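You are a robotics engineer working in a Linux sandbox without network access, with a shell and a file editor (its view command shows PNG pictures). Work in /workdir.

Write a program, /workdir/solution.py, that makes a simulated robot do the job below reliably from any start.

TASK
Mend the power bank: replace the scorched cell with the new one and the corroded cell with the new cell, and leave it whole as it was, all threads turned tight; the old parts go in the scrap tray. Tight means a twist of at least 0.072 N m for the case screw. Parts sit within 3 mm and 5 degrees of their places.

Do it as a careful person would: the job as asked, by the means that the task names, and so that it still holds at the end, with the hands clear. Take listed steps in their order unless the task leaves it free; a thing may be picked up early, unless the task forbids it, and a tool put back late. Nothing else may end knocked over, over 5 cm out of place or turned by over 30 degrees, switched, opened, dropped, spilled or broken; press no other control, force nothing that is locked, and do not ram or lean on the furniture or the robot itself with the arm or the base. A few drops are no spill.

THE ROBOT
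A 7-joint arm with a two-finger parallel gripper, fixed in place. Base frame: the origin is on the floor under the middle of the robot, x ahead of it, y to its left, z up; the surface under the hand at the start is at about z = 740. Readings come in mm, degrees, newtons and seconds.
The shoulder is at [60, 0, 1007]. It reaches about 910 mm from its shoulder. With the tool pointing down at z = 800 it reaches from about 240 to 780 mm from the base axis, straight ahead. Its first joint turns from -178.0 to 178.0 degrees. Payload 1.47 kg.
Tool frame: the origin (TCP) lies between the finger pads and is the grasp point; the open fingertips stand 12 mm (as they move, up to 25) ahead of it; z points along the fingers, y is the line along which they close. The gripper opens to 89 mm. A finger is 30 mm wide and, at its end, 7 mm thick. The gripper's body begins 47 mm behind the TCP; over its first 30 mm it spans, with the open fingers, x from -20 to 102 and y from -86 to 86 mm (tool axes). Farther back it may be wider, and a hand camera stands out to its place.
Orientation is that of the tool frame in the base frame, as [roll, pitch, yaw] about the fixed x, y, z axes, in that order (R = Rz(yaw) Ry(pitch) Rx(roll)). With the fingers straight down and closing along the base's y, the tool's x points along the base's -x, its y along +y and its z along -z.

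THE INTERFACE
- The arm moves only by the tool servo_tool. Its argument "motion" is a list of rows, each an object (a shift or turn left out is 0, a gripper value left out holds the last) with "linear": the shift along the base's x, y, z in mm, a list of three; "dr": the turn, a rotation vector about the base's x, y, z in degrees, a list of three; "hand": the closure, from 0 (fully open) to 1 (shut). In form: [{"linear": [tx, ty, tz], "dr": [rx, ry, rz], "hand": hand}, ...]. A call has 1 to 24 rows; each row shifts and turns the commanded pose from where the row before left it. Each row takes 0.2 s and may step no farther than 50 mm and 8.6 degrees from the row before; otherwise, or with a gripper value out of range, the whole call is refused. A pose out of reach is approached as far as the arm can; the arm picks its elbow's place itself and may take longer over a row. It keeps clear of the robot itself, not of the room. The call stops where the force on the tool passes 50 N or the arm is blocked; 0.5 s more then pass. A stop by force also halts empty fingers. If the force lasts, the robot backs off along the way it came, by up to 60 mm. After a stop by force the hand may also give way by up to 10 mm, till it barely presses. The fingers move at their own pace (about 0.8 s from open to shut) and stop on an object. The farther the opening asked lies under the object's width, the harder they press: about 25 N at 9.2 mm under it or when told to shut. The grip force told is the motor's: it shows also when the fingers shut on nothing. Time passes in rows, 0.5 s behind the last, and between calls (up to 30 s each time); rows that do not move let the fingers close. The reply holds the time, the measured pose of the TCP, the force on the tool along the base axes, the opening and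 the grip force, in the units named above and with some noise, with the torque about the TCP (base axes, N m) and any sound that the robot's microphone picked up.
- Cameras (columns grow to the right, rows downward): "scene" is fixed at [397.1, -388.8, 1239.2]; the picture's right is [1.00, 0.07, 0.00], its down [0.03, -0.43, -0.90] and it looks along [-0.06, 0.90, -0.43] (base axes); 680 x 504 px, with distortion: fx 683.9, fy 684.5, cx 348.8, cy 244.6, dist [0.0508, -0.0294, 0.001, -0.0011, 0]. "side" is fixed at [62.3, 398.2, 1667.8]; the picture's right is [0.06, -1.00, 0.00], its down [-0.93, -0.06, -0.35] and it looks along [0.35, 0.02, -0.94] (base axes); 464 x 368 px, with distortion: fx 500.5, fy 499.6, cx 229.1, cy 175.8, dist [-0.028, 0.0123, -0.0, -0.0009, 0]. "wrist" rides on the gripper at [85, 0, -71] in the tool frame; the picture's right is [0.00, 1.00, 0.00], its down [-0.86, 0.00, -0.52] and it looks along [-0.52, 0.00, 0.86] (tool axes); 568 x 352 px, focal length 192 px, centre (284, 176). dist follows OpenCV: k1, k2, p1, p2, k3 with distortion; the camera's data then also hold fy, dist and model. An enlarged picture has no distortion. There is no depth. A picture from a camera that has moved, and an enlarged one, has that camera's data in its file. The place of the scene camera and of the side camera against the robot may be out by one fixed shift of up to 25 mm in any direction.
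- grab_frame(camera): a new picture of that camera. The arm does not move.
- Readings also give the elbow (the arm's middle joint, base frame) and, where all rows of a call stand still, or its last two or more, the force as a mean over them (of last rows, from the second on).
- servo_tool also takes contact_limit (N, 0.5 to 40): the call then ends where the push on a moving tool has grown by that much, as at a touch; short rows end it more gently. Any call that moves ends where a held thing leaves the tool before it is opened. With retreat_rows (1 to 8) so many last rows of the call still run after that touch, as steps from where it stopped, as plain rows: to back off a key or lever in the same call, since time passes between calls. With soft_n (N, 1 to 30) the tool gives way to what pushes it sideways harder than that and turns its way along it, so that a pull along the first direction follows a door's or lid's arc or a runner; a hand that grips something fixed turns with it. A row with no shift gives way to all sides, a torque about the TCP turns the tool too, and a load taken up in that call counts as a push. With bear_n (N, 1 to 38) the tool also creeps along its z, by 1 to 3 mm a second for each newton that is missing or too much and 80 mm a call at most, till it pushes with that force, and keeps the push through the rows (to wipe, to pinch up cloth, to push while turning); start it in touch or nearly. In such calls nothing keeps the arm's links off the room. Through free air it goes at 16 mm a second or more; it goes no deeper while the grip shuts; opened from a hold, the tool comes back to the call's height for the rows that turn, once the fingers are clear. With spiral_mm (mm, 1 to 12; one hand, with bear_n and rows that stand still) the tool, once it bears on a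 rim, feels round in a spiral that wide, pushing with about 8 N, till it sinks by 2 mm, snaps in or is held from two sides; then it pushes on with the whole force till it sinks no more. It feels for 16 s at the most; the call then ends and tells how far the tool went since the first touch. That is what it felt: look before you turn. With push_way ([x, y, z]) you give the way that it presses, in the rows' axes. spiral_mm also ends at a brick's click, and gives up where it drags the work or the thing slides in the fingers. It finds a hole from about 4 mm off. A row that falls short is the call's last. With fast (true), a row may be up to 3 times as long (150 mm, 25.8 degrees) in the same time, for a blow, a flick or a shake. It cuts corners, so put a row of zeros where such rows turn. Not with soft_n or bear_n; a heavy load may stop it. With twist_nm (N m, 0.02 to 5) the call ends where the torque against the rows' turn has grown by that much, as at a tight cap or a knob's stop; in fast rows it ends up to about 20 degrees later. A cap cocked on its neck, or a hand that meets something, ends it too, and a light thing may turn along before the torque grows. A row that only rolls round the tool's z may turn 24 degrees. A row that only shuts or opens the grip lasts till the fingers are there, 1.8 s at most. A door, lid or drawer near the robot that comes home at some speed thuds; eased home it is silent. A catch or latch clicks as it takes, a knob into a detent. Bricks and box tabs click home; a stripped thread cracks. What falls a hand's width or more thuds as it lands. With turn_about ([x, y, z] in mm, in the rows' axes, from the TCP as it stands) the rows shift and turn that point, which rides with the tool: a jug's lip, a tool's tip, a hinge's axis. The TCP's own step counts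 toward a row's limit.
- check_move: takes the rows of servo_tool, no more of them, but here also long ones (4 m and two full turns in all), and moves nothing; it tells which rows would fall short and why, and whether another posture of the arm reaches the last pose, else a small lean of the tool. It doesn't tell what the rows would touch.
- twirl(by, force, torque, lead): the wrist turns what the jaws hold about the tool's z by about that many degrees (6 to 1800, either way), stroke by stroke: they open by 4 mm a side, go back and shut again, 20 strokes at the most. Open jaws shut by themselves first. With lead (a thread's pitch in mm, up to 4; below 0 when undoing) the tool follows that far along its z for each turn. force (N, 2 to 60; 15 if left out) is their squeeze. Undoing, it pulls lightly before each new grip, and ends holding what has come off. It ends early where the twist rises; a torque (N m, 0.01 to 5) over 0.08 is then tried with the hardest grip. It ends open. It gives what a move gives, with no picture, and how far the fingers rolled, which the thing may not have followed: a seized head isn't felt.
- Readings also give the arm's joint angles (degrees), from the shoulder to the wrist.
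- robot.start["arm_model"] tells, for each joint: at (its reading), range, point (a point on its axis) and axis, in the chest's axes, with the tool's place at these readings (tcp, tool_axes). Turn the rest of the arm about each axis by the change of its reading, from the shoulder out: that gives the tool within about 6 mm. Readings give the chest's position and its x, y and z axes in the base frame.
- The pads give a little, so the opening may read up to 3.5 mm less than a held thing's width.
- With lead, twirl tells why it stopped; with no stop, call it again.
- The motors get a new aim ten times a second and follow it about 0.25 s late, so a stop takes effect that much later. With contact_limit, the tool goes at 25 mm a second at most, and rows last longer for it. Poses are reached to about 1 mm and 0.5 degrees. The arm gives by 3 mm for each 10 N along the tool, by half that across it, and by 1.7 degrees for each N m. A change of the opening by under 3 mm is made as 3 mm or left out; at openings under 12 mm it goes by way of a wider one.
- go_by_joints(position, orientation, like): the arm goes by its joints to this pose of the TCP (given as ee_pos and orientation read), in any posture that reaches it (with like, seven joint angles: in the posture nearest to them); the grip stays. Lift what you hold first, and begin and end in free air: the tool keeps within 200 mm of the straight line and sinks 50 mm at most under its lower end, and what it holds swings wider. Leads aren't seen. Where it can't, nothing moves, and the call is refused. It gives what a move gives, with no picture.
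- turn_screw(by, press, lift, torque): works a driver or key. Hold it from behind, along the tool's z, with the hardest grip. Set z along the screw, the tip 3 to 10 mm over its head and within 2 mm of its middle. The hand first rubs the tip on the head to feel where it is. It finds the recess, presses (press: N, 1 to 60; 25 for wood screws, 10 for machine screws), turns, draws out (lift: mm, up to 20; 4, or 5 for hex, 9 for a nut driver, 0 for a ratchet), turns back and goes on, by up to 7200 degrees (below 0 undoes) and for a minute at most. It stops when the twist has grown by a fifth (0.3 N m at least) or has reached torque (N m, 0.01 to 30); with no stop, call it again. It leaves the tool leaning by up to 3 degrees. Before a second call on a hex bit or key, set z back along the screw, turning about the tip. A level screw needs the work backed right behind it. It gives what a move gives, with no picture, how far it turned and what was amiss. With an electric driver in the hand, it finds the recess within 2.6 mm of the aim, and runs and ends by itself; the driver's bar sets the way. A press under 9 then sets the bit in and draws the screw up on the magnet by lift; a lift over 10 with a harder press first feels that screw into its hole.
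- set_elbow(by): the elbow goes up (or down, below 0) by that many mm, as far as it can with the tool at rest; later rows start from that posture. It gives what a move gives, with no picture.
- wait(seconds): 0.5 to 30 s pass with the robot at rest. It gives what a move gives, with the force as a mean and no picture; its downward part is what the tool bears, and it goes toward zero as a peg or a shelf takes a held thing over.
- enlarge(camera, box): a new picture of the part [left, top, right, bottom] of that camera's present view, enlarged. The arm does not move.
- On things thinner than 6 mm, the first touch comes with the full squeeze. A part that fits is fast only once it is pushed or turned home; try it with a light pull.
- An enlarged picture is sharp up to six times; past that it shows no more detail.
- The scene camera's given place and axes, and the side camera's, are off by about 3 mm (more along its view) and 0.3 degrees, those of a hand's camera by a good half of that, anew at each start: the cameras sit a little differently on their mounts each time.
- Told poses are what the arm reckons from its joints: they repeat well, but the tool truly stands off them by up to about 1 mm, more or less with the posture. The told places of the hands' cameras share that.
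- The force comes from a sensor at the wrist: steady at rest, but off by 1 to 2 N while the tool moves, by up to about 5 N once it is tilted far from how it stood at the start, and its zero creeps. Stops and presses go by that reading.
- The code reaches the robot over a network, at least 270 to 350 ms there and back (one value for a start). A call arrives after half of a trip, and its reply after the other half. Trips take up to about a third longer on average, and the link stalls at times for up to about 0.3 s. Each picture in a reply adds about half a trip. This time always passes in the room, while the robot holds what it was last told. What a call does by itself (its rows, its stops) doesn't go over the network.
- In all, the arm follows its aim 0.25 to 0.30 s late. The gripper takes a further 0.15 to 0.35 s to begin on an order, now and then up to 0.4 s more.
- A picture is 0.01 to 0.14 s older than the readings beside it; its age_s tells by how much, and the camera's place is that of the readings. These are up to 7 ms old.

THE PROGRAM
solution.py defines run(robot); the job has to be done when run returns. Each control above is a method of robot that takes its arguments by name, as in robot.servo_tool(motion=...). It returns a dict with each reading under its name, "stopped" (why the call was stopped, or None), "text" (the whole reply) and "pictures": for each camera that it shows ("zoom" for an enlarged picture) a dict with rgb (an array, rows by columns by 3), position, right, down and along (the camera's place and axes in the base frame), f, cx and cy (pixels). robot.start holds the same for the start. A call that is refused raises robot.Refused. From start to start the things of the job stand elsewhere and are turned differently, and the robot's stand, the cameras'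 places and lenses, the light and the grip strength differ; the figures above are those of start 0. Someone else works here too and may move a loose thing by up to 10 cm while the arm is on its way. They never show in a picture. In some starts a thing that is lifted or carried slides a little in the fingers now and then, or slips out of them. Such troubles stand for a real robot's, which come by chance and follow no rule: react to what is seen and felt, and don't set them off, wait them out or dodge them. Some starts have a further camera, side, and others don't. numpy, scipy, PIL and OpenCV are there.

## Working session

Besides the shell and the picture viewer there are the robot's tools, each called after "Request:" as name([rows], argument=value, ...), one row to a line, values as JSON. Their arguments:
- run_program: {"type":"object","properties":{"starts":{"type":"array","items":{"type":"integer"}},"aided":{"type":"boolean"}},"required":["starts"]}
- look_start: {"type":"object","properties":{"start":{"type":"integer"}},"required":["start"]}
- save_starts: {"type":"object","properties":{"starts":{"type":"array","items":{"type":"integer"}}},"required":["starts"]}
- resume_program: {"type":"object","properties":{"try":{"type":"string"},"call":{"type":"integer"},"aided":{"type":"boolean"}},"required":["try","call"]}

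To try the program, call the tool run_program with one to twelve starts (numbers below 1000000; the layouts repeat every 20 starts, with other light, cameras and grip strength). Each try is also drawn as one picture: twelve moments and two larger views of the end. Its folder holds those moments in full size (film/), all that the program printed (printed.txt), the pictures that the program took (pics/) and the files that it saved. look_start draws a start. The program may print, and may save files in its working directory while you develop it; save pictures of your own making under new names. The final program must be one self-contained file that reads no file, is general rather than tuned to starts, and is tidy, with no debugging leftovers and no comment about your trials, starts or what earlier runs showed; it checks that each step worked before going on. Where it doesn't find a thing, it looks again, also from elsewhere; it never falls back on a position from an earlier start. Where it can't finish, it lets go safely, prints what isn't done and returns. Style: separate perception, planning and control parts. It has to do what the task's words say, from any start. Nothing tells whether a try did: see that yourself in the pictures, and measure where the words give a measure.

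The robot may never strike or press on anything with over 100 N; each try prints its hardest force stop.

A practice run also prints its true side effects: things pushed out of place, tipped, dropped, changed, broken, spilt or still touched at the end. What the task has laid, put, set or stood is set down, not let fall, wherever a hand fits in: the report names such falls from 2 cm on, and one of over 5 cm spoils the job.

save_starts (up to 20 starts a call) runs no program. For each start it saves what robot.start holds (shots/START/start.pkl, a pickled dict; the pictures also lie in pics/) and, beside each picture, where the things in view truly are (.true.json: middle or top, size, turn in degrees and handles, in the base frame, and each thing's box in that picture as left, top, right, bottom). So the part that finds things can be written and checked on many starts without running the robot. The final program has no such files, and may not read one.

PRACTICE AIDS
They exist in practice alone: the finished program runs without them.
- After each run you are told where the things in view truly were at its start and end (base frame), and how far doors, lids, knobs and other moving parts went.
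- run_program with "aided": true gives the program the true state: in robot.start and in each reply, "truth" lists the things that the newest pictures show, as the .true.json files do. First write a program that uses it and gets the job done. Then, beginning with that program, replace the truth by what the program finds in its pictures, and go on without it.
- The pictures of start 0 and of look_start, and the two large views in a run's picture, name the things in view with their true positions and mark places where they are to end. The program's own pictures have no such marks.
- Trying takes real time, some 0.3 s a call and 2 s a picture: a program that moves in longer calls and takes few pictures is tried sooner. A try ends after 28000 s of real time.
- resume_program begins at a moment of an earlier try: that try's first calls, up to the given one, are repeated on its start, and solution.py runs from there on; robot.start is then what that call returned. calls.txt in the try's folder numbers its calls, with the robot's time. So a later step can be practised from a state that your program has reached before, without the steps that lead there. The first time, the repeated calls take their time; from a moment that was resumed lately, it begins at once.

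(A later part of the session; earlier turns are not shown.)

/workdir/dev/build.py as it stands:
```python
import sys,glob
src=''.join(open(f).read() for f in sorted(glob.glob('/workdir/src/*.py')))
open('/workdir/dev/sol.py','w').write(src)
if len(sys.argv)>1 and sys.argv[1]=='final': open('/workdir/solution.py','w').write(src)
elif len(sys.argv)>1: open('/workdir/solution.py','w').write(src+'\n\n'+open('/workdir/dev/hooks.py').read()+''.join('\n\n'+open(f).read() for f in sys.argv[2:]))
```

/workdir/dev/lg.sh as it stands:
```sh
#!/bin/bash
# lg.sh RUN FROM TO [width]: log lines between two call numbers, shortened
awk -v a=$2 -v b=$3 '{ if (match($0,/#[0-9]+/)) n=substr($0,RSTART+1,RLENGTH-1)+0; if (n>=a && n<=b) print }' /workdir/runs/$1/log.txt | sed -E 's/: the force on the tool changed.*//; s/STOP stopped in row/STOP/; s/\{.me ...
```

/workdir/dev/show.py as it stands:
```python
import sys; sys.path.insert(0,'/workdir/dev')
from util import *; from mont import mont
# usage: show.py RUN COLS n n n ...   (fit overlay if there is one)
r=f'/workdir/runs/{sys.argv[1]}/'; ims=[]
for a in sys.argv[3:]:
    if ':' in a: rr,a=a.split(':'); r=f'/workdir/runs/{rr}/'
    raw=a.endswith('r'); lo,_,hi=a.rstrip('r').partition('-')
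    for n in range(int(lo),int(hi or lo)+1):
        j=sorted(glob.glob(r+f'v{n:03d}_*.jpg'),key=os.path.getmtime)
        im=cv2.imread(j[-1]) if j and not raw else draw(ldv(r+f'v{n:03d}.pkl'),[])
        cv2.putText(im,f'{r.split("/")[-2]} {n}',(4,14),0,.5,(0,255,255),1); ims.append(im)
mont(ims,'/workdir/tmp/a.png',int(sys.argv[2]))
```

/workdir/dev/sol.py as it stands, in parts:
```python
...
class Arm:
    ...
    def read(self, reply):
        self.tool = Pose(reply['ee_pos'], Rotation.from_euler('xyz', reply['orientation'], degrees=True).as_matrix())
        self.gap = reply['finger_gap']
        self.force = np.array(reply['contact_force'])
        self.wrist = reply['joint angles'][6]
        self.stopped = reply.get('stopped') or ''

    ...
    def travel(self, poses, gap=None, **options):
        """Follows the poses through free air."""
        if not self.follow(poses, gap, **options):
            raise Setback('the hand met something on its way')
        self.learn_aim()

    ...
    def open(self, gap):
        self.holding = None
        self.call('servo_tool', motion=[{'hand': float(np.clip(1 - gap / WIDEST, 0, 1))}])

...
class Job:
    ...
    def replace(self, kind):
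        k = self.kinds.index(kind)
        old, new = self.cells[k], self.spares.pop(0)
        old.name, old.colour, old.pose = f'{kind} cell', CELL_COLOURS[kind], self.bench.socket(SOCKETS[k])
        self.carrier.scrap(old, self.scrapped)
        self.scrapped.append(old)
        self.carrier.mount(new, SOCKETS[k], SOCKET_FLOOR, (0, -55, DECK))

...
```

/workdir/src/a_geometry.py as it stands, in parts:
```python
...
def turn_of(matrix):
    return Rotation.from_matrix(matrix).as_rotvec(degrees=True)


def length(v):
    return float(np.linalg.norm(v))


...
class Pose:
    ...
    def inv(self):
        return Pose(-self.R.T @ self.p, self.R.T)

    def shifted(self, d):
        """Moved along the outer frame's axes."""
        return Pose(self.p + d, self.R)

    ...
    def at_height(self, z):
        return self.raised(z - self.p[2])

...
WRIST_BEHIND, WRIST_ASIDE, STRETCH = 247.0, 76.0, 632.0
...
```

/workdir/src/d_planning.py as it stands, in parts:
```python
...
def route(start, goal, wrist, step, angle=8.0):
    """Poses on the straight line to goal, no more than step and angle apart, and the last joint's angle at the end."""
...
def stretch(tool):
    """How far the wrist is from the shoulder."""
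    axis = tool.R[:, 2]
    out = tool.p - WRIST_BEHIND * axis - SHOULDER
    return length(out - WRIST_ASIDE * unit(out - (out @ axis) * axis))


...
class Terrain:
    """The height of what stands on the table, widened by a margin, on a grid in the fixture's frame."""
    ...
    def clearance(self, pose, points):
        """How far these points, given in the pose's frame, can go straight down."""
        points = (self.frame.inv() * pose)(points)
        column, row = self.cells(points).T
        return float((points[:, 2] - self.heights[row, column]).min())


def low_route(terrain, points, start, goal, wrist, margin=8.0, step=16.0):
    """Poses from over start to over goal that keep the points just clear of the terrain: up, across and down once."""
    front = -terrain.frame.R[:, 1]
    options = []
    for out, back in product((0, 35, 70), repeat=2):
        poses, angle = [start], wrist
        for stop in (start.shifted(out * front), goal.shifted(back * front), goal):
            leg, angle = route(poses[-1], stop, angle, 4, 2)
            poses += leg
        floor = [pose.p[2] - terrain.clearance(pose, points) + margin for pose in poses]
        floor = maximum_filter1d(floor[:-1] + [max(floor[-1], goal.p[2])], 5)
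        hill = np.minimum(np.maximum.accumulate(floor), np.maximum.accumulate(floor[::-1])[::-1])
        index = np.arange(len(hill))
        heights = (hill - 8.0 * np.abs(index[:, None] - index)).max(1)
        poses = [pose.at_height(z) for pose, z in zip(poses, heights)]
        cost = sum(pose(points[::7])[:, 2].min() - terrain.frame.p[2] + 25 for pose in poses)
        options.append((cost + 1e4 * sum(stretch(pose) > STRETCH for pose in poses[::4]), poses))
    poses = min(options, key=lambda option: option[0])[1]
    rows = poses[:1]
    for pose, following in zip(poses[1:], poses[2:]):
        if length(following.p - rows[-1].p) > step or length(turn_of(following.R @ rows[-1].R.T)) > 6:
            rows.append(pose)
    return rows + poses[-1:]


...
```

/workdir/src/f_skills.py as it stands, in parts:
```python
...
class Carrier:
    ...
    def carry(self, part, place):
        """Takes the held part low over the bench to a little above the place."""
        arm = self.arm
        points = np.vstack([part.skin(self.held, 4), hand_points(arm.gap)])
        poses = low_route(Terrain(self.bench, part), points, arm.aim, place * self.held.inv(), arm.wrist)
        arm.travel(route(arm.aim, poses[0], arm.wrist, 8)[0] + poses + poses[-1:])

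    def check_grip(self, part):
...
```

```bash
cd /workdir && python3 - <<'E'
p='/workdir/src/d_planning.py'; s=open(p).read()
a=s.index("def low_route("); b=s.index("# ====",a)
s=s[:a]+'''def detours(frame, start, goal):
    """Ways from start to goal, as lists of stops: straight, and round the front of the fixture."""
    across, front = frame.R[:, 0], -frame.R[:, 1]
    past = np.clip(frame.inv()(goal.p)[0], -115, 115) - frame.inv()(start.p)[0]
    for out, back in product((0, 35, 70), repeat=2):
        yield start.shifted(out * front), goal.shifted(back * front), goal
        if out and not back:
            yield start.shifted(out * front), start.shifted(out * front + past * across), goal


def low_route(terrain, points, start, goal, wrist, margin=8.0):
    """Poses that take the points just clear over the terrain to above goal: up, across and down, each only once."""
    options = []
    for stops in detours(terrain.frame, start, goal):
        poses, angle = [start], wrist
        for stop in stops:
            leg, angle = route(poses[-1], stop, angle, 4, 2)
            poses += leg
        floor = np.array([pose.p[2] - terrain.clearance(pose, points) + margin for pose in poses])
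        floor[[0, -1]] = np.maximum(floor[[0, -1]], (start.p[2], goal.p[2]))
        hill = maximum_filter1d(np.minimum(np.maximum.accumulate(floor), np.maximum.accumulate(floor[::-1])[::-1]), 5)
        index = np.arange(len(hill))
        poses = [pose.at_height(z) for pose, z in zip(poses, (hill - 8.0 * np.abs(index[:, None] - index)).max(1))]
        cost = sum(300 + (pose(points[::7])[:, 2].min() - terrain.frame.p[2]) ** 2
                   + 1e5 * (stretch(pose) > STRETCH) for pose in poses)
        options.append((cost, poses, poses[-1].at_height(floor[-1])))
    _, poses, end = min(options, key=lambda option: option[0])
    rows = route(start, poses[0], wrist, 8)[0] + poses[:1]
    for pose, following in zip(poses[1:], poses[2:]):
        if length(following.p - rows[-1].p) > 16 or length(turn_of(following.R @ rows[-1].R.T)) > 6:
            rows.append(pose)
    return rows + poses[-1:] + route(poses[-1], end, 0, 8)[0]


'''+s[b:]
open(p,'w').write(s)
p='/workdir/src/f_skills.py'; s=open(p).read()
s=s.replace("""        poses = low_route(Terrain(self.bench, part), points, arm.aim, place * self.held.inv(), arm.wrist)
        arm.travel(route(arm.aim, poses[0], arm.wrist, 8)[0] + poses + poses[-1:])
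""","""        arm.travel(low_route(Terrain(self.bench, part), points, arm.aim, place * self.held.inv(), arm.wrist))
""")
open(p,'w').write(s)
E
python3 dev/build.py dev; python3 tmp/t1.py | cut -c1-700 | sed -n '3,8p;12,13p'
```

```text
Board tilt 0 0.01 0.15 [,0,0,84] [,0,0,92] [,0,,0,100] [,0,,0,100] [,0,-16,100] [,0,-27,92] [,0,-31,84] [,0,-35,76] [,0,-39,68] [,0,-43,60] [,0,-47,52] [,0,-51,44] [,0,-58,31] [,0,-62,24] [,7,-72,14] [,21,-75,,8] [,35,-79,,8] [,48,-83,,8] [,62,-86,,8] [,76,-90,,8] [,90,-93,,8] [104,-97,,8] [,118,-101,,8] [,131,-104,,8] [,145,-108,,8] [,152,-110,,8] [,152,-110,,8]
Cell tilt 0 0.01 0.17 [-21,,0,18] [-21,,0,25] [-21,,0,33] [-21,,0,40] [-21,,0,48] [-21,,0,48] [-21,-16,48] [-21,-31,48] [-33,-35,38] [-49,-35,38] [-64,-35,38] [-80,-35,38] [-95,-35,38] [-111,-35,,38] [-125,-29,,38] [-138,-20,,38] [-151,-12,,38] [-164,,-3,,38] [-178,,5,,38] [-191,,13,,38] [-204,,22,,38] [-217,,30,,38] [-230,,39,,38] [-243,,47,,38] [-256,,55,,38] [-270,,64,,38] [-276,,68,,38] [-276,,68,,38]
Cell tilt 0 0.01 0.26 [-276,,68,,38] [-276,,68,,38] [-276,,68,,22] [-276,,68,,10] [-276,,68,,10]
Cell tilt 0 0.01 0.16 [220,-29,11] [220,-29,18] [220,-29,24] [220,-29,31] [220,-29,38] [220,-29,38] [204,-30,38] [189,-32,38] [173,-34,38] [158,-35,38] [142,-37,38] [127,-39,38] [111,-41,38] [,95,-42,38] [,80,-44,38] [,64,-46,38] [,49,-47,38] [,33,-49,38] [,18,-51,38] [,2,-52,38] [-10,-54,38] [-17,-55,50] [-21,-55,50] [-21,-55,50]
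Cell tilt 0 0.01 0.24 [-21,-55,50] [-21,-55,50] [-21,-40,48] [-21,-24,48] [-21,-9,48] [-21,,0,48] [-21,,0,48]
Cell tilt 0 0.01 0.17 [21,0,18] [21,0,25] [21,0,33] [21,0,40] [21,0,48] [21,0,48] [,21,-16,48] [,21,-31,48] [,10,-35,38] [,-6,-35,38] [-22,-35,38] [-37,-35,38] [-53,-35,38] [-68,-35,38] [-84,-35,38] [-99,-35,38] [-115,-35,,38] [-127,-25,,38] [-140,-15,,38] [-152,,-5,,38] [-165,,4,,38] [-177,,14,,38] [-190,,24,,38] [-202,,34,,38] [-215,,44,,38] [-218,,46,,30] [-221,,49,,22] [-227,,54,,10] [-233,,59,,10] [-233,,59,,10]
Cover tilt 0 0.00 0.16 [-152,-88,,8] [-152,-88,,8] [-137,-87,,8] [-122,-85,,8] [-106,-83,,8] [-91,-81,,8] [-76,-79,,8] [-61,-77,,8] [-46,-76,,8] [-30,-74,,8] [-15,-72,,8] [,-4,-70,19] [,0,-70,27] [,0,-66,35] [,0,-62,43] [,0,-58,51] [,0,-54,59] [,0,-51,67] [,0,-47,75] [,0,-43,83] [,0,-39,91] [,0,-27,100] [,0,-12,100] [,0,,0,100] [,0,,0,100]
Driver tilt 0 0.01 0.18 [250,27,11] [250,27,18] [250,27,24] [250,27,31] [250,27,38] [250,27,38] [250,12,38] [250,-4,38] [239,-10,38] [225,-14,38] [210,-17,38] [196,-21,38] [181,-24,38] [167,-28,38] [153,-31,38] [138,-35,38] [124,-39,38] [109,-42,38] [,95,-46,38] [,80,-50,38] [,66,-53,38] [,51,-57,38] [,36,-61,38] [,22,-64,38] [,7,-68,38] [,0,-58,40] [,0,-54,48] [,0,-51,56] [,0,-47,64] [,0,-43,72] [,0,-39,80] [,0,-35,88] [,0,-31,96] [,0,-19,104] [,0,-4,106] [,0,,0,106] [,0,,0,106]
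```

Request:
run_program(starts=[2,10,4,5])

```text
start 2: the program ran to its end; ended at 967 s after 424 calls; force stops 0; side effects: none; picture: runs/021_start2/film.png
truly, at the start (base frame, mm): lower case middle [378.0, 293.0, 789.0], turned -45.0 degrees; circuit board middle [378.0, 293.0, 824.0], turned -45.0 degrees; top cover middle [378.0, 293.0, 808.0], turned -45.0 degrees; cell middle [514.0, 118.0, 776.0], turned -45.0 degrees; cell middle [557.0, 76.0, 776.0], turned -45.0 degrees; case screw middle [336.0, 335.0, 833.0], turned -45.0 degrees; case screw middle [420.0, 251.0, 833.0], turned -45.0 degrees; scrap tray top [246.0, 516.0, 742.0], turned -57.0 degrees; stubby screwdriver middle [578.0, 143.0, 792.0], turned -3.0 degrees
truly, at the end (base frame, mm): lower case middle [379.0, 293.0, 789.0], turned -45.0 degrees; circuit board middle [379.0, 294.0, 824.0], turned -45.0 degrees; top cover middle [380.0, 293.0, 808.0], turned -45.0 degrees; cell middle [364.0, 309.0, 782.0], turned -45.0 degrees; cell middle [394.0, 278.0, 782.0], turned -45.0 degrees; case screw middle [337.0, 335.0, 833.0], turned 159.0 degrees; case screw middle [421.0, 251.0, 833.0], turned 160.0 degrees; scorched cell middle [230.0, 538.0, 774.0], turned -45.0 degrees; corroded cell middle [255.0, 501.0, 774.0], turned -45.0 degrees; scrap tray top [246.0, 516.0, 742.0], turned -57.0 degrees; stubby screwdriver middle [578.0, 143.0, 792.0], turned -29.0 degrees; scrap tray middle [246.0, 516.0, 755.0], turned -57.0 degrees; leaflet middle [606.0, 507.0, 873.0], turned -25.0 degrees

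start 10: the program ran to its end; ended at 21 s after 13 calls; force stops 0; side effects: none; picture: runs/021_start10/film.png
truly, at the start (base frame, mm): lower case middle [414.0, 399.0, 789.0], turned -45.0 degrees; circuit board middle [414.0, 399.0, 824.0], turned -45.0 degrees; top cover middle [414.0, 399.0, 808.0], turned -45.0 degrees; cell middle [549.0, 224.0, 776.0], turned -45.0 degrees; cell middle [592.0, 182.0, 776.0], turned -45.0 degrees; case screw middle [372.0, 442.0, 833.0], turned -45.0 degrees; case screw middle [456.0, 357.0, 833.0], turned -45.0 degrees; scrap tray top [331.0, 709.0, 742.0], turned -76.0 degrees
truly, at the end (base frame, mm): lower case middle [414.0, 399.0, 789.0], turned -45.0 degrees; circuit board middle [414.0, 399.0, 824.0], turned -45.0 degrees; top cover middle [414.0, 399.0, 808.0], turned -45.0 degrees; cell middle [549.0, 224.0, 776.0], turned -45.0 degrees; cell middle [592.0, 182.0, 776.0], turned -45.0 degrees; case screw middle [372.0, 442.0, 833.0], turned -45.0 degrees; case screw middle [456.0, 357.0, 833.0], turned -45.0 degrees; scrap tray top [331.0, 709.0, 742.0], turned -76.0 degrees; stubby screwdriver middle [613.0, 249.0, 792.0], turned -3.0 degrees; leaflet middle [641.0, 562.0, 873.0], turned -48.0 degrees
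#11 Stopped: the new cells or the scrap tray are not to be found. Not done: finding the things, opening the case, replacing the scorched cell, replacing the corroded cell, closing the case, tightening the screws, the last check.

start 4: the program ran to its end; ended at 958 s after 423 calls; force stops 0; side effects: none; picture: runs/021_start4/film.png
truly, at the start (base frame, mm): lower case middle [520.0, 293.0, 789.0], turned -45.0 degrees; circuit board middle [520.0, 293.0, 824.0], turned -45.0 degrees; top cover middle [520.0, 293.0, 808.0], turned -45.0 degrees; cell middle [656.0, 118.0, 776.0], turned -45.0 degrees; cell middle [698.0, 76.0, 776.0], turned -45.0 degrees; case screw middle [478.0, 335.0, 833.0], turned -45.0 degrees; case screw middle [562.0, 251.0, 833.0], turned -45.0 degrees; scrap tray top [272.0, 503.0, 742.0], turned -16.0 degrees; scrap tray middle [272.0, 503.0, 755.0], turned -16.0 degrees
truly, at the end (base frame, mm): lower case middle [520.0, 294.0, 789.0], turned -45.0 degrees; circuit board middle [520.0, 294.0, 824.0], turned -45.0 degrees; top cover middle [520.0, 294.0, 808.0], turned -45.0 degrees; cell middle [505.0, 309.0, 782.0], turned -45.0 degrees; cell middle [535.0, 279.0, 782.0], turned -45.0 degrees; case screw middle [478.0, 336.0, 833.0], turned 168.0 degrees; case screw middle [562.0, 251.0, 833.0], turned 169.0 degrees; scorched cell middle [253.0, 507.0, 774.0], turned -45.0 degrees; corroded cell middle [295.0, 494.0, 774.0], turned -46.0 degrees; scrap tray top [272.0, 503.0, 742.0], turned -16.0 degrees; stubby screwdriver middle [719.0, 143.0, 792.0], turned -24.0 degrees; leaflet middle [711.0, 459.0, 873.0], turned -54.0 degrees; scrap tray middle [272.0, 503.0, 755.0], turned -16.0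 degrees
#315 A screw: the hand met something as it turned.
#367 A screw: the hand met something as it turned.

start 5: the program ran to its end; ended at 423 s after 195 calls; force stops 0; side effects: none; picture: runs/021_start5/film.png
truly, at the start (base frame, mm): lower case middle [449.0, 223.0, 789.0], turned -45.0 degrees; circuit board middle [449.0, 223.0, 824.0], turned -45.0 degrees; top cover middle [449.0, 223.0, 808.0], turned -45.0 degrees; cell middle [585.0, 47.0, 776.0], turned -45.0 degrees; cell middle [627.0, 5.0, 776.0], turned -45.0 degrees; case screw middle [407.0, 265.0, 833.0], turned -45.0 degrees; case screw middle [491.0, 181.0, 833.0], turned -45.0 degrees; scrap tray top [277.0, 476.0, 742.0], turned -65.0 degrees; stubby screwdriver middle [648.0, 72.0, 792.0], turned -3.0 degrees
truly, at the end (base frame, mm): lower case middle [449.0, 222.0, 789.0], turned -45.0 degrees; circuit board middle [486.0, 42.0, 748.0], turned -45.0 degrees; top cover middle [280.0, 267.0, 768.0], turned -45.0 degrees; cell middle [419.0, 252.0, 782.0], turned -45.0 degrees; cell middle [585.0, 47.0, 776.0], turned -45.0 degrees; cell middle [449.0, 222.0, 782.0], turned -45.0 degrees; cell middle [627.0, 5.0, 776.0], turned -45.0 degrees; cell middle [479.0, 192.0, 782.0], turned -45.0 degrees; case screw middle [238.0, 309.0, 793.0], turned -170.0 degrees; case screw middle [322.0, 225.0, 793.0], turned -161.0 degrees; scorched cell middle [434.0, 237.0, 782.0], turned -45.0 degrees; corroded cell middle [464.0, 207.0, 782.0], turned -45.0 degrees; scrap tray top [277.0, 476.0, 742.0], turned -65.0 degrees; stubby screwdriver middle [648.0, 72.0, 792.0], turned -3.0 degrees; leaflet middle [666.0, 481.0, 873.0], turned -38.0 degrees;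 scrap tray middle [277.0, 476.0, 755.0], turned -65.0 degrees
#193 Stopped: the cells in the case seem to be ['good', 'scorched', 'good', None, 'good']. Not done: opening the case, replacing the scorched cell, replacing the corroded cell, closing the case, tightening the screws, the last check.
```

```bash
cd /workdir && grep -h "TRUTH" runs/019_start3/log.txt runs/020_start0/log.txt runs/017_start0/log.txt | cut -c1-140 | head -50; grep -h -A1 "drive.*turned\|> height\|find_cap\|find_tip" runs/021_start{2,4}/log.txt | grep -v "^--" | grep "turned\|height \|find_\|text" | cut -c1-420; dev/lg.sh 021_start4 308 318;  dev/lg.sh 021_start10 0 20
```

```text
   TRUTH case screw [-58.91   1.12  93.3 ] [9.0, 9.0, 14.0] 92.0 0 [826.0, 840.0]
   TRUTH case screw [59.89  0.82 98.3 ] [9.0, 9.0, 14.0] -158.0 0 [831.0, 845.0]
   TRUTH case screw [-58.91   1.12  93.3 ] [9.0, 9.0, 14.0] -148.0 0 [826.0, 840.0]
   TRUTH case screw [59.89  0.82 98.3 ] [9.0, 9.0, 14.0] -158.0 0 [831.0, 845.0]
   TRUTH case screw [-58.91   1.12  93.3 ] [9.0, 9.0, 14.0] -167.0 1 [826.0, 840.0]
   TRUTH case screw [60.59  0.11 98.3 ] [9.0, 9.0, 14.0] -158.0 1 [831.0, 845.0]
   TRUTH case screw [-58.2    0.41  93.3 ] [9.0, 9.0, 14.0] -168.0 1 [826.0, 840.0]
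   TRUTH case screw [60.59  0.11 98.3 ] [9.0, 9.0, 14.0] -158.0 1 [831.0, 845.0]
   TRUTH case screw [-58.2    1.83  93.3 ] [9.0, 9.0, 14.0] -167.0 0 [826.0, 840.0]
   TRUTH case screw [60.6   1.53 98.3 ] [9.0, 9.0, 14.0] -158.0 0 [831.0, 845.0]
   TRUTH case screw [-58.2    1.83  94.3 ] [9.0, 9.0, 14.0] -169.0 0 [827.0, 841.0]
   TRUTH case screw [60.6   1.53 98.3 ] [9.0, 9.0, 14.0] -159.0 0 [831.0, 845.0]
   TRUTH case screw [-58.2    1.83  93.3 ] [9.0, 9.0, 14.0] -164.0 0 [826.0, 840.0]
   TRUTH case screw [60.6   1.53 98.3 ] [9.0, 9.0, 14.0] -158.0 0 [831.0, 845.0]
   TRUTH case screw [-59.61   1.83  93.3 ] [9.0, 9.0, 14.0] -165.0 0 [826.0, 840.0]
   TRUTH case screw [59.89  0.82 93.3 ] [9.0, 9.0, 14.0] 86.0 0 [826.0, 840.0]
   TRUTH case screw [-58.9    2.54  93.3 ] [9.0, 9.0, 14.0] -165.0 0 [826.0, 840.0]
   TRUTH case screw [59.89  0.82 93.3 ] [9.0, 9.0, 14.0] -153.0 0 [826.0, 840.0]
   TRUTH case screw [-58.9    2.54  93.3 ] [9.0, 9.0, 14.0] -165.0 0 [826.0, 840.0]
   TRUTH case screw [60.6   1.53 93.3 ] [9.0, 9.0, 14.0] -156.0 0 [826.0, 840.0]
   TRUTH case screw [-59.61   1.83  93.3 ] [9.0, 9.0, 14.0] -165.0 0 [826.0, 840.0]
   TRUTH case screw [59.18  1.53 93.3 ] [9.0, 9.0, 14.0] -156.0 0 [826.0, 840.0]
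   TRUTH case screw [-59.61   1.83  93.3 ] [9.0, 9.0, 14.0] -165.0 0 [826.0, 840.0]
   TRUTH case screw [59.18  1.53 93.3 ] [9.0, 9.0, 14.0] -156.0 0 [826.0, 840.0]
   TRUTH case screw [-58.9    2.54  93.3 ] [9.0, 9.0, 14.0] -165.0 0 [826.0, 840.0]
   TRUTH case screw [59.89  0.82 93.3 ] [9.0, 9.0, 14.0] -156.0 0 [826.0, 840.0]
   TRUTH case screw [-59.61   1.83  93.3 ] [9.0, 9.0, 14.0] -165.0 0 [826.0, 840.0]
   TRUTH case screw [59.89  0.82 93.3 ] [9.0, 9.0, 14.0] -156.0 0 [826.0, 840.0]
   TRUTH case screw [-58.9    2.54  93.3 ] [9.0, 9.0, 14.0] -165.0 0 [826.0, 840.0]
   TRUTH case screw [60.6   1.53 93.3 ] [9.0, 9.0, 14.0] -156.0 0 [826.0, 840.0]
   TRUTH case screw [-60.74   0.49  93.2 ] [9.0, 9.0, 14.0] -45.0 0 [826.0, 840.0]
   TRUTH case screw [58.05  0.22 93.2 ] [9.0, 9.0, 14.0] -60.0 0 [826.0, 840.0]
   TRUTH stubby screwdriver [ 61.58  -1.91 145.2 ] [95.0, 36.0, 33.0] 45.0 79 [834.0, 936.0]
   TRUTH case screw [-60.74   0.49  93.2 ] [9.0, 9.0, 14.0] -45.0 0 [826.0, 840.0]
   TRUTH case screw [58.05  0.22 93.2 ] [9.0, 9.0, 14.0] -75.0 0 [826.0, 840.0]
   TRUTH stubby screwdriver [ 62.29  -2.62 145.2 ] [95.0, 36.0, 33.0] 38.0 80 [834.0, 936.0]
   TRUTH case screw [-60.74   0.49  93.2 ] [9.0, 9.0, 14.0] -45.0 0 [826.0, 840.0]
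   TRUTH case screw [58.05  0.22 93.2 ] [9.0, 9.0, 14.0] -91.0 0 [826.0, 840.0]
   TRUTH stubby screwdriver [ 62.29  -2.62 145.2 ] [95.0, 36.0, 33.0] 26.0 82 [834.0, 936.0]
   TRUTH case screw [-61.45  -0.22  93.2 ] [9.0, 9.0, 14.0] -45.0 0 [826.0, 840.0]
   TRUTH case screw [58.05 -1.2  93.2 ] [9.0, 9.0, 14.0] -125.0 0 [826.0, 840.0]
   TRUTH stubby screwdriver [ 62.28  -5.45 145.2 ] [95.0, 36.0, 33.0] 2.0 85 [834.0, 935.0]
   TRUTH case screw [-61.45   1.2   93.2 ] [9.0, 9.0, 14.0] -118.0 1 [826.0, 840.0]
   TRUTH case screw [58.05  0.22 93.2 ] [9.0, 9.0, 14.0] -125.0 1 [826.0, 840.0]
   TRUTH stubby screwdriver [-56.5    1.89 145.2 ] [95.0, 36.0, 33.0] -36.0 84 [836.0, 934.0]
  > height 4.6996459690130905
  > height 4.499645969013045
  > height -0.5003540309870687
  > height -0.3003540309870232
  > find_cap [245.75  33.95  89.99] y101.0 t[0. 0.]
  > find_cap [245.66  33.95  89.99] y101.0 t[0. 0.]
  > find_tip [-0.9   3.43 82.19]
#399 890s drive<with_driver<do_up [-59.2   1.8 179.4] y111.5 t[2.7 0.6] F [-0.1 -0.1  0.5] T [-0.085, -0.014, 0.03] g 34.0 24.5 q7 -20 STOP the twist has grown {'turned': 4.0}
   text: t: 890.1 |  ... 23.2, 128.3, 4.7, 55.0, -20.2] | elbow: [80.1, 33.1, 1301.9] | chest position: [-0.1, -0.0, 1007.2] | chest axes: [[1.0, 0.0, 0.0], [0.0, 1.0, 0.0], [0.0, 0.0, 1.0]] | turned: 4.0 | stopped: the twist has grown
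#403 919s drive<with_driver<do_up [ 60.16   0.51 179.1 ] y113.2 t[ 2.4 -0.3] F [-0.6  0.1  0.3] T [-0.035, -0.007, 0.03] g 34.0 24.8 q7 -37 STOP the twist has grown {'turned': 4.0}
   text: t: 918.7 |  ... 13.3, 127.8, 3.7, 54.7, -36.7] | elbow: [92.0, 25.0, 1301.8] | chest position: [-0.1, -0.0, 1007.2] | chest axes: [[1.0, 0.0, 0.0], [0.0, 1.0, 0.0], [0.0, 0.0, 1.0]] | turned: 4.0 | stopped: the twist has grown
  > find_tip [-1.9   2.66 82.3 ]
  > find_cap [245.54  35.43  89.99] y102.0 t[0. 0.]
  > find_cap [245.56  35.41  89.99] y102.0 t[0. 0.]
  > height 4.199931723280201
  > height 4.399931723280247
  > height -0.4000682767197077
  > height -0.5000682767197304
  > find_cap [245.79  34.12  89.99] y101.0 t[0. 0.]
  > find_cap [246.    34.19  89.99] y100.0 t[0. 0.]
  > find_tip [-0.3   2.35 81.89]
#396 879s drive<with_driver<do_up [-59.82  -0.12 178.9 ] y119.5 t[1.4 0.7] F [-0.1  0.3  0. ] T [-0.007, 0.007, -0.01] g 33.9 27.8 q7 -34 STOP the twist has grown {'turned': 19.0}
   text: t: 878.8 |  ... 0, 105.1, -3.2, 60.1, -33.5] | elbow: [172.9, 67.1, 1274.1] | chest position: [-0.0, -0.0, 1007.0] | chest axes: [[1.0, 0.0, 0.0], [0.0, 1.0, 0.0], [0.0, 0.0, 1.0]] | turned: 19.0 | stopped: the twist has grown
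#402 910s drive<with_driver<do_up [ 57.35   0.64 178.8 ] y120.2 t[-0.1  0.8] F [ 0.1 -0.1  0.5] T [-0.049, -0.021, 0.0] g 33.9 27.5 q7 -45 STOP the twist has grown {'turned': 5.0}
   text: t: 909.9 |  ... 0.3, 98.5, -4.5, 61.9, -45.2] | elbow: [201.0, 56.0, 1262.9] | chest position: [-0.0, -0.0, 1007.0] | chest axes: [[1.0, 0.0, 0.0], [0.0, 1.0, 0.0], [0.0, 0.0, 1.0]] | turned: 5.0 | stopped: the twist has grown
  > find_tip [-0.2   1.92 81.8 ]
  > find_cap [244.4   34.72  89.99] y101.0 t[0. 0.]
  > find_cap [244.09  34.78  89.99] y101.0 t[0. 0.]
#308 664s open<twiddle<by_hand [-59.46 -0.05 122.8] y-36.4 t[0.1 -0.2] F [-0.2 -0.2 -0.6] Tz 0.0 g 14.4 0.1 
#309 668s roll<twiddle<by_hand [-59.39 0.45 122.2] y-156.5 t[-0.1 -0.2] F [-0.4 0.1 -0.5] Tz 0.01 g 14.4 0.1 
#310 670s open<shut<twiddle [-59.39 0.45 122.2] y-156.5 t[-0.1 -0.2] F [-0.4 0.1 -0.6] Tz 0.0 g 8.8 28.4 
#311 673s roll<twiddle<by_hand [-59.32 0.1 121.7] y-36.5 t[0.1 -0.1] F [-0.3 0.6 -0.1] Tz 0.04 g 8.8 28.0 
#312 674s open<twiddle<by_hand [-59.39 -0.26 121.6] y-36.5 t[0.1 -0.1] F [-0.4 -0.3 0.] Tz 0.01 g 14.7 0.2 
#313 677s roll<twiddle<by_hand [-59.46 -0.61 122.1] y-156.3 t[-0.1 -0.3] F [-0.2 0.2 -0.4] Tz 0.0 g 14.7 0.0 
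#314 679s open<shut<twiddle [-59.46 -0.61 122.4] y-156.5 t[-0.1 -0.3] F [-0.1 0.1 0.1] Tz 0.02 g 8.8 28.3 
#315 681s roll<twiddle<by_hand [-58.9 0.24 124.2] y131.5 t[-0.1 -0.3] F [-0.3 -0. 0.3] Tz 0.0 g 0.0 22.1 STOP 4: the held thing left the tool; the commanded pose is now t
!!! A screw: the hand met something as it turned.
#316 683s open<by_hand<do_up [-58.9 0.1 124.1] y131.6 t[-0. -0.3] F [-0.5 0.1 -0.5] Tz 0.01 g 16.0 0.0 
#317 684s rise<by_hand<do_up [-59.11 0.17 144.2] y131.6 t[-0.1 -0.3] F [-0.3 -0. -0.4] Tz 0.0 g 16.0 0.1 
#318 687s go<look_at_cover<by_hand [-0.31 -50.05 159.9] y90.2 t[-0.1 -0.2] F [-0.2 -0.2 -0.5] Tz 0.01 g 16.0 0.0 
 #2 pic v001 far<places<locate f 684
 #2 pic v002 far<places<locate f 500
 #3 pic v003 places<locate<prepare f 192
 search fixture_candidates<places<locate v001 [(0.56, '[414.73 390.73 758.] y135.0 t[0. 0.]'), (0.14, '[672.73 498.73 758.] y120.0 t[0. 0.]')]
 search fixture_candidates<places<locate v002 [(0.43, '[408.73 396.73 758.] y135.0 t[0. 0.]'), (0.09, '[684.73 456.73 758.] y120.0 t[0. 0.]')]
 search fixture_candidates<places<locate v003 [(0.52, '[396.73 402.73 758.] y135.0 t[0. 0.]'), (0.13, '[702.73 444.73 758.] y135.0 t[0. 0.]')]
#4 7s go<locate<prepare [357.5 328.1 1074.7] y47.8 t[-0. 0.] F [-0.3 -0.1 0.1] Tz 0.0 g 88.9 0.1 
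 #5 pic v004 locate<prepare f 192
 search find_fixture<locate<prepare v004 [(0.69, '[417.24 399.24 766.2] y135.0 t[0. 0.]')]
 fit find_fixture<locate<prepare ['v004'] x [-2.28 -0.17 0.01 0. 0. -0.02] share 1.00
 > fit_pose ['[415.51 400.73 740.01] y-45.0 t[-0. -0.]', 1.0]
#6 10s go<overviews<survey [-0.26 -20.25 334.89] y90.3 t[-0. -0.] F [0. -0.3 -0.3] Tz -0.02 g 88.9 0.1 
 #7 pic v005 overviews<survey<prepare f 192
 search spot_holder<survey<prepare v005 [(0.7, '[231.93 3.82 15.] y93.0 t[0. 0.]')]
 search find_tray<survey<prepare v005 [(0.3, '[-258.85 121.42 24.] y135.0 t[0. 0.]')]
#8 14s go<overviews<survey [-150.09 -19.95 334.89] y90.1 t[0.1 0.] F [-0.1 0.1 -0.2] Tz -0.01 g 88.9 0.1 
 #9 pic v006 overviews<survey<prepare f 192
 search find_tray<survey<prepare v006 [(0.27, '[-265.21 119.3 24.] y135.0 t[0. 0.]')]
#10 18s go<overviews<survey [150.15 -20.41 334.89] y90.1 t[0.1 0.] F [-0.3 -0.1 -0.2] Tz 0.0 g 88.9 0.1 
 #11 pic v007 overviews<survey<prepare f 192
 search find_tray<survey<prepare v007 [(0.29, '[-222.77 98.1 24.] y135.0 t[0. 0.]')]
!!! Stopped: the new cells or the scrap tray are not to be found. Not done: finding the things, opening the case, replacing the scorched cell, replacing the corroded cell
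#12 20s open<withdraw [150.22 -20.34 334.89] y90.1 t[0.1 0.] F [0.1 -0.2 -0.1] Tz 0.0 g 88.9 0.0 
#13 21s rise<withdraw [150.22 -20.62 344.69] y90.1 t[0.1 0.] F [0.1 -0.1 -0.1] Tz -0.01 g 88.9 0.1 
END 21.3
```

```bash
cd /workdir && grep "pic.*look_at_cells" runs/021_start{2,4,5}/log.txt; grep -h "fit \(sight\|in_hand\|look_at\|find_case\|calib\)" runs/021_start{2,4,5}/log.txt | cut -c1-150; python3 dev/show.py 021_start10 3 5-7 021_start5:15-17
```

```text
runs/021_start2/log.txt:  #155 pic v017 look_at_cells<open_case f 729
runs/021_start2/log.txt:  #158 pic v018 look_at_cells<open_case f 730
runs/021_start2/log.txt:  #161 pic v019 look_at_cells<open_case f 734
runs/021_start2/log.txt:  #239 pic v036 look_at_cells<close_case f 732
runs/021_start4/log.txt:  #154 pic v017 look_at_cells<open_case f 734
runs/021_start4/log.txt:  #232 pic v034 look_at_cells<close_case f 730
runs/021_start5/log.txt:  #187 pic v017 look_at_cells<open_case f 731
runs/021_start5/log.txt:  #190 pic v018 look_at_cells<open_case f 732
runs/021_start5/log.txt:  #193 pic v019 look_at_cells<open_case f 730
  fit calibrate<calibrate<prepare ['v006', 'v007', 'v008'] x [ 1.1  -0.28  1.16 -0.17  0.03 -0.01  0.57 -0.32  2.14 -0.03  0.01  0.16 -0.01] share 0.9
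  fit calibrate<calibrate<prepare ['v006', 'v007', 'v008'] x [ 1.1  -1.6   3.34 -0.18  0.02 -0.01 -0.   -0.    0.   -0.    0.01  0.15 -0.01] share 0.9
  fit sight<pick<park ['v010'] x [-0.27  0.14  0.   -0.   -0.    0.06] share 0.98
  fit in_hand<check_grip<park ['v011'] x [-0.05  0.06 -0.12  0.02 -0.12  0.07] share 0.88
  fit sight<put<park ['v012'] x [ 0.01  0.39 -0.    0.    0.    0.16] share 0.99
  fit sight<pick<park ['v013'] x [ 0.05 -0.12  0.   -0.   -0.    0.21] share 0.94
  fit in_hand<check_grip<park ['v014'] x [ 0.05 -0.01 -0.45  0.    0.25  0.  ] share 0.92
  fit sight<put<park ['v015'] x [ 0.38  0.02 -0.    0.    0.   -0.15] share 1.00
  fit find_case<look_at_case<open_case ['v016'] x [-0.19 -0.19  0.    0.    0.    0.22] share 0.92
  fit sight<pick<scrap ['v021'] x [ 0.06 -0.23  0.    0.   -0.   -0.  ] share 0.95
  fit sight<put<scrap ['v023'] x [-0.9   0.25 -0.   -0.   -0.    0.  ] share 1.00
  fit find_case<look_at_case<mount ['v024'] x [ 0.02 -0.28  0.   -0.    0.   -0.01] share 0.76
  fit sight<pick<mount ['v025'] x [ 0.33  0.36  0.   -0.    0.    0.  ] share 1.00
  fit in_hand<check_grip<mount ['v026'] x [-0.59  0.07  0.63 -0.23 -0.58 -0.  ] share 0.94
  fit sight<put<mount ['v027'] x [ 0.4   0.29  0.   -0.   -0.    0.  ] share 1.00
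  fit sight<pick<scrap ['v029'] x [ 0.06  0.42  0.    0.   -0.    0.  ] share 1.00
  fit sight<put<scrap ['v031'] x [ 0.08  0.21 -0.   -0.   -0.   -0.  ] share 0.97
  fit find_case<look_at_case<mount ['v032'] x [ 0.06 -0.16  0.   -0.   -0.   -0.12] share 0.85
  fit sight<pick<mount ['v033'] x [ 0.26  0.35  0.   -0.    0.    0.  ] share 0.97
  fit in_hand<check_grip<mount ['v034'] x [-0.72 -0.    1.14  0.15 -0.37  0.  ] share 0.95
  fit sight<put<mount ['v035'] x [-0.14  0.05  0.   -0.   -0.   -0.  ] share 1.00
  fit find_case<look_at_case<mount ['v037'] x [ 0.09  0.39  0.   -0.    0.   -0.01] share 0.88
  fit sight<pick<mount ['v038'] x [-0.07  0.12 -0.    0.    0.    0.04] share 1.00
  fit in_hand<check_grip<mount ['v039'] x [ 0.24  0.04 -0.5  -0.01  0.22 -0.  ] share 0.93
  fit sight<put<mount ['v040'] x [ 0.15  0.23  0.   -0.   -0.   -0.06] share 0.95
  fit find_case<look_at_case<mount ['v041'] x [-0.   -0.01  0.    0.    0.   -0.05] share 0.81
  fit sight<pick<mount ['v042'] x [ 0.16 -0.17 -0.    0.    0.   -0.02] share 0.99
  fit in_hand<check_grip<mount ['v043'] x [ 0.34  0.07  0.48 -0.02  0.01 -0.12] share 0.90
  fit sight<put<mount ['v044'] x [ 0.03 -0.18  0.   -0.   -0.    0.15] share 0.98
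  fit sight<look_at_cover<do_up ['v045'] x [ 0.38  0.08 -0.01  0.   -0.   -0.  ] share 1.00
  fit sight<look_at_cover<with_driver ['v046'] x [ 0.26 -0.24 -0.01  0.   -0.   -0.48] share 1.00
  fit sight<look_at_cover<check ['v053'] x [ 0.77  0.02 -0.01  0.   -0.    0.37] share 1.00
  fit calibrate<calibrate<prepare ['v006', 'v007', 'v008'] x [ 0.26 -2.24 -1.24 -0.25 -0.14 -0.1  -0.93  2.3   0.4   0.    0.09 -0.05 -0.03] share 1.0
  fit calibrate<calibrate<prepare ['v006', 'v007', 'v008'] x [ 0.26 -2.5  -0.81 -0.25 -0.14 -0.1  -0.    0.    0.    0.    0.09 -0.05 -0.03] share 1.0
  fit sight<pick<park ['v010'] x [-0.43 -0.11  0.   -0.   -0.    0.03] share 0.98
  fit in_hand<check_grip<park ['v011'] x [ 0.26 -0.11  0.29 -0.02 -0.24  0.08] share 0.90
  fit sight<put<park ['v012'] x [-0.1   0.24 -0.    0.    0.   -0.01] share 1.00
  fit sight<pick<park ['v013'] x [-0.05 -0.28  0.    0.    0.    0.02] share 0.97
  fit in_hand<check_grip<park ['v014'] x [ 0.13 -0.13 -0.14  0.04  0.15 -0.14] share 0.93
  fit sight<put<park ['v015'] x [ 0.3  -0.41 -0.    0.    0.    0.14] share 1.00
  fit find_case<look_at_case<open_case ['v016'] x [-0.01 -0.66  0.    0.   -0.   -0.01] share 1.00
  fit sight<pick<scrap ['v019'] x [-0.52  0.11  0.   -0.   -0.   -0.  ] share 1.00
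  fit sight<put<scrap ['v021'] x [ 0.37  0.49 -0.   -0.   -0.   -0.  ] share 1.00
  fit find_case<look_at_case<mount ['v022'] x [-0.02  0.05  0.   -0.    0.    0.04] share 0.94
  fit sight<pick<mount ['v023'] x [ 0.29  0.25  0.   -0.   -0.    0.  ] share 1.00
  fit in_hand<check_grip<mount ['v024'] x [-0.48 -0.02  1.   -0.27 -0.65 -0.  ] share 0.97
  fit sight<put<mount ['v025'] x [ 0.09  0.44  0.   -0.   -0.    0.  ] share 1.00
  fit sight<pick<scrap ['v027'] x [-0.4   0.49  0.    0.   -0.    0.  ] share 1.00
  fit sight<put<scrap ['v029'] x [ 0.21 -0.15 -0.   -0.   -0.   -0.  ] share 1.00
  fit find_case<look_at_case<mount ['v030'] x [-0.3   0.09  0.   -0.   -0.    0.  ] share 0.98
  fit sight<pick<mount ['v031'] x [-0.36  0.66  0.    0.   -0.    0.  ] share 0.93
  fit in_hand<check_grip<mount ['v032'] x [-1.27 -0.05  1.19 -0.32 -0.65 -0.  ] share 0.98
  fit sight<put<mount ['v033'] x [-0.81  1.22  0.   -0.   -0.    0.  ] share 1.00
  fit find_case<look_at_case<mount ['v035'] x [-0.29  0.11  0.   -0.   -0.    0.06] share 0.95
  fit sight<pick<mount ['v036'] x [-0.26 -0.1  -0.    0.    0.    0.  ] share 1.00
  fit in_hand<check_grip<mount ['v037'] x [ 0.49 -0.   -0.69  0.    0.31  0.02] share 0.92
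  fit sight<put<mount ['v038'] x [-0.19  0.29  0.    0.    0.   -0.01] share 0.95
  fit find_case<look_at_case<mount ['v039'] x [ 0.11 -0.01  0.    0.    0.    0.03] share 0.95
  fit sight<pick<mount ['v040'] x [ 0.07 -0.08 -0.    0.    0.    0.01] share 0.98
  fit in_hand<check_grip<mount ['v041'] x [ 0.31 -0.09  0.35 -0.03 -0.2   0.06] share 0.92
  fit sight<put<mount ['v042'] x [ 0.37  0.23  0.   -0.   -0.   -0.11] share 0.99
  fit sight<look_at_cover<do_up ['v043'] x [ 0.06 -0.08 -0.    0.   -0.   -0.05] share 1.00
  fit sight<look_at_cover<by_hand ['v044'] x [ 0.18 -0.25 -0.    0.   -0.    0.13] share 1.00
  fit sight<look_at_cover<by_hand ['v045'] x [-0.1   0.21 -0.    0.   -0.   -0.36] share 1.00
  fit sight<look_at_cover<with_driver ['v046'] x [ 0.33  0.24 -0.    0.   -0.   -0.02] share 1.00
  fit sight<look_at_cover<check ['v053'] x [ 0.21  0.05 -0.    0.   -0.    0.13] share 1.00
  fit calibrate<calibrate<prepare ['v006', 'v007', 'v008'] x [-0.13 -0.09 -1.41 -0.36 -0.   -0.01 -0.49 -0.68 -2.84  0.01  0.    0.19 -0.02] share 1.0
  fit calibrate<calibrate<prepare ['v006', 'v007', 'v008'] x [-0.13  0.92 -3.08 -0.36 -0.   -0.01 -0.    0.   -0.    0.   -0.    0.19 -0.02] share 1.0
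  fit sight<pick<park ['v010'] x [ 0.24 -0.11  0.   -0.   -0.    0.02] share 0.99
  fit in_hand<check_grip<park ['v011'] x [ 0.37 -0.07  6.84 -0.02 -0.04 -0.09] share 0.94
  fit sight<put<park ['v012'] x [ 0.   -0.26 -0.    0.    0.   -0.05] share 1.00
  fit sight<pick<park ['v013'] x [ 0.64 -0.29  0.   -0.   -0.   -0.04] share 0.97
  fit in_hand<check_grip<park ['v014'] x [-0.   -0.07 -0.6   0.02  0.31 -0.07] share 0.95
  fit sight<put<park ['v015'] x [ 0.23 -0.12 -0.    0.    0.    0.04] share 0.95
  fit find_case<look_at_case<open_case ['v016'] x [ 0.02 -0.48  0.    0.    0.   -0.  ] share 0.91
```

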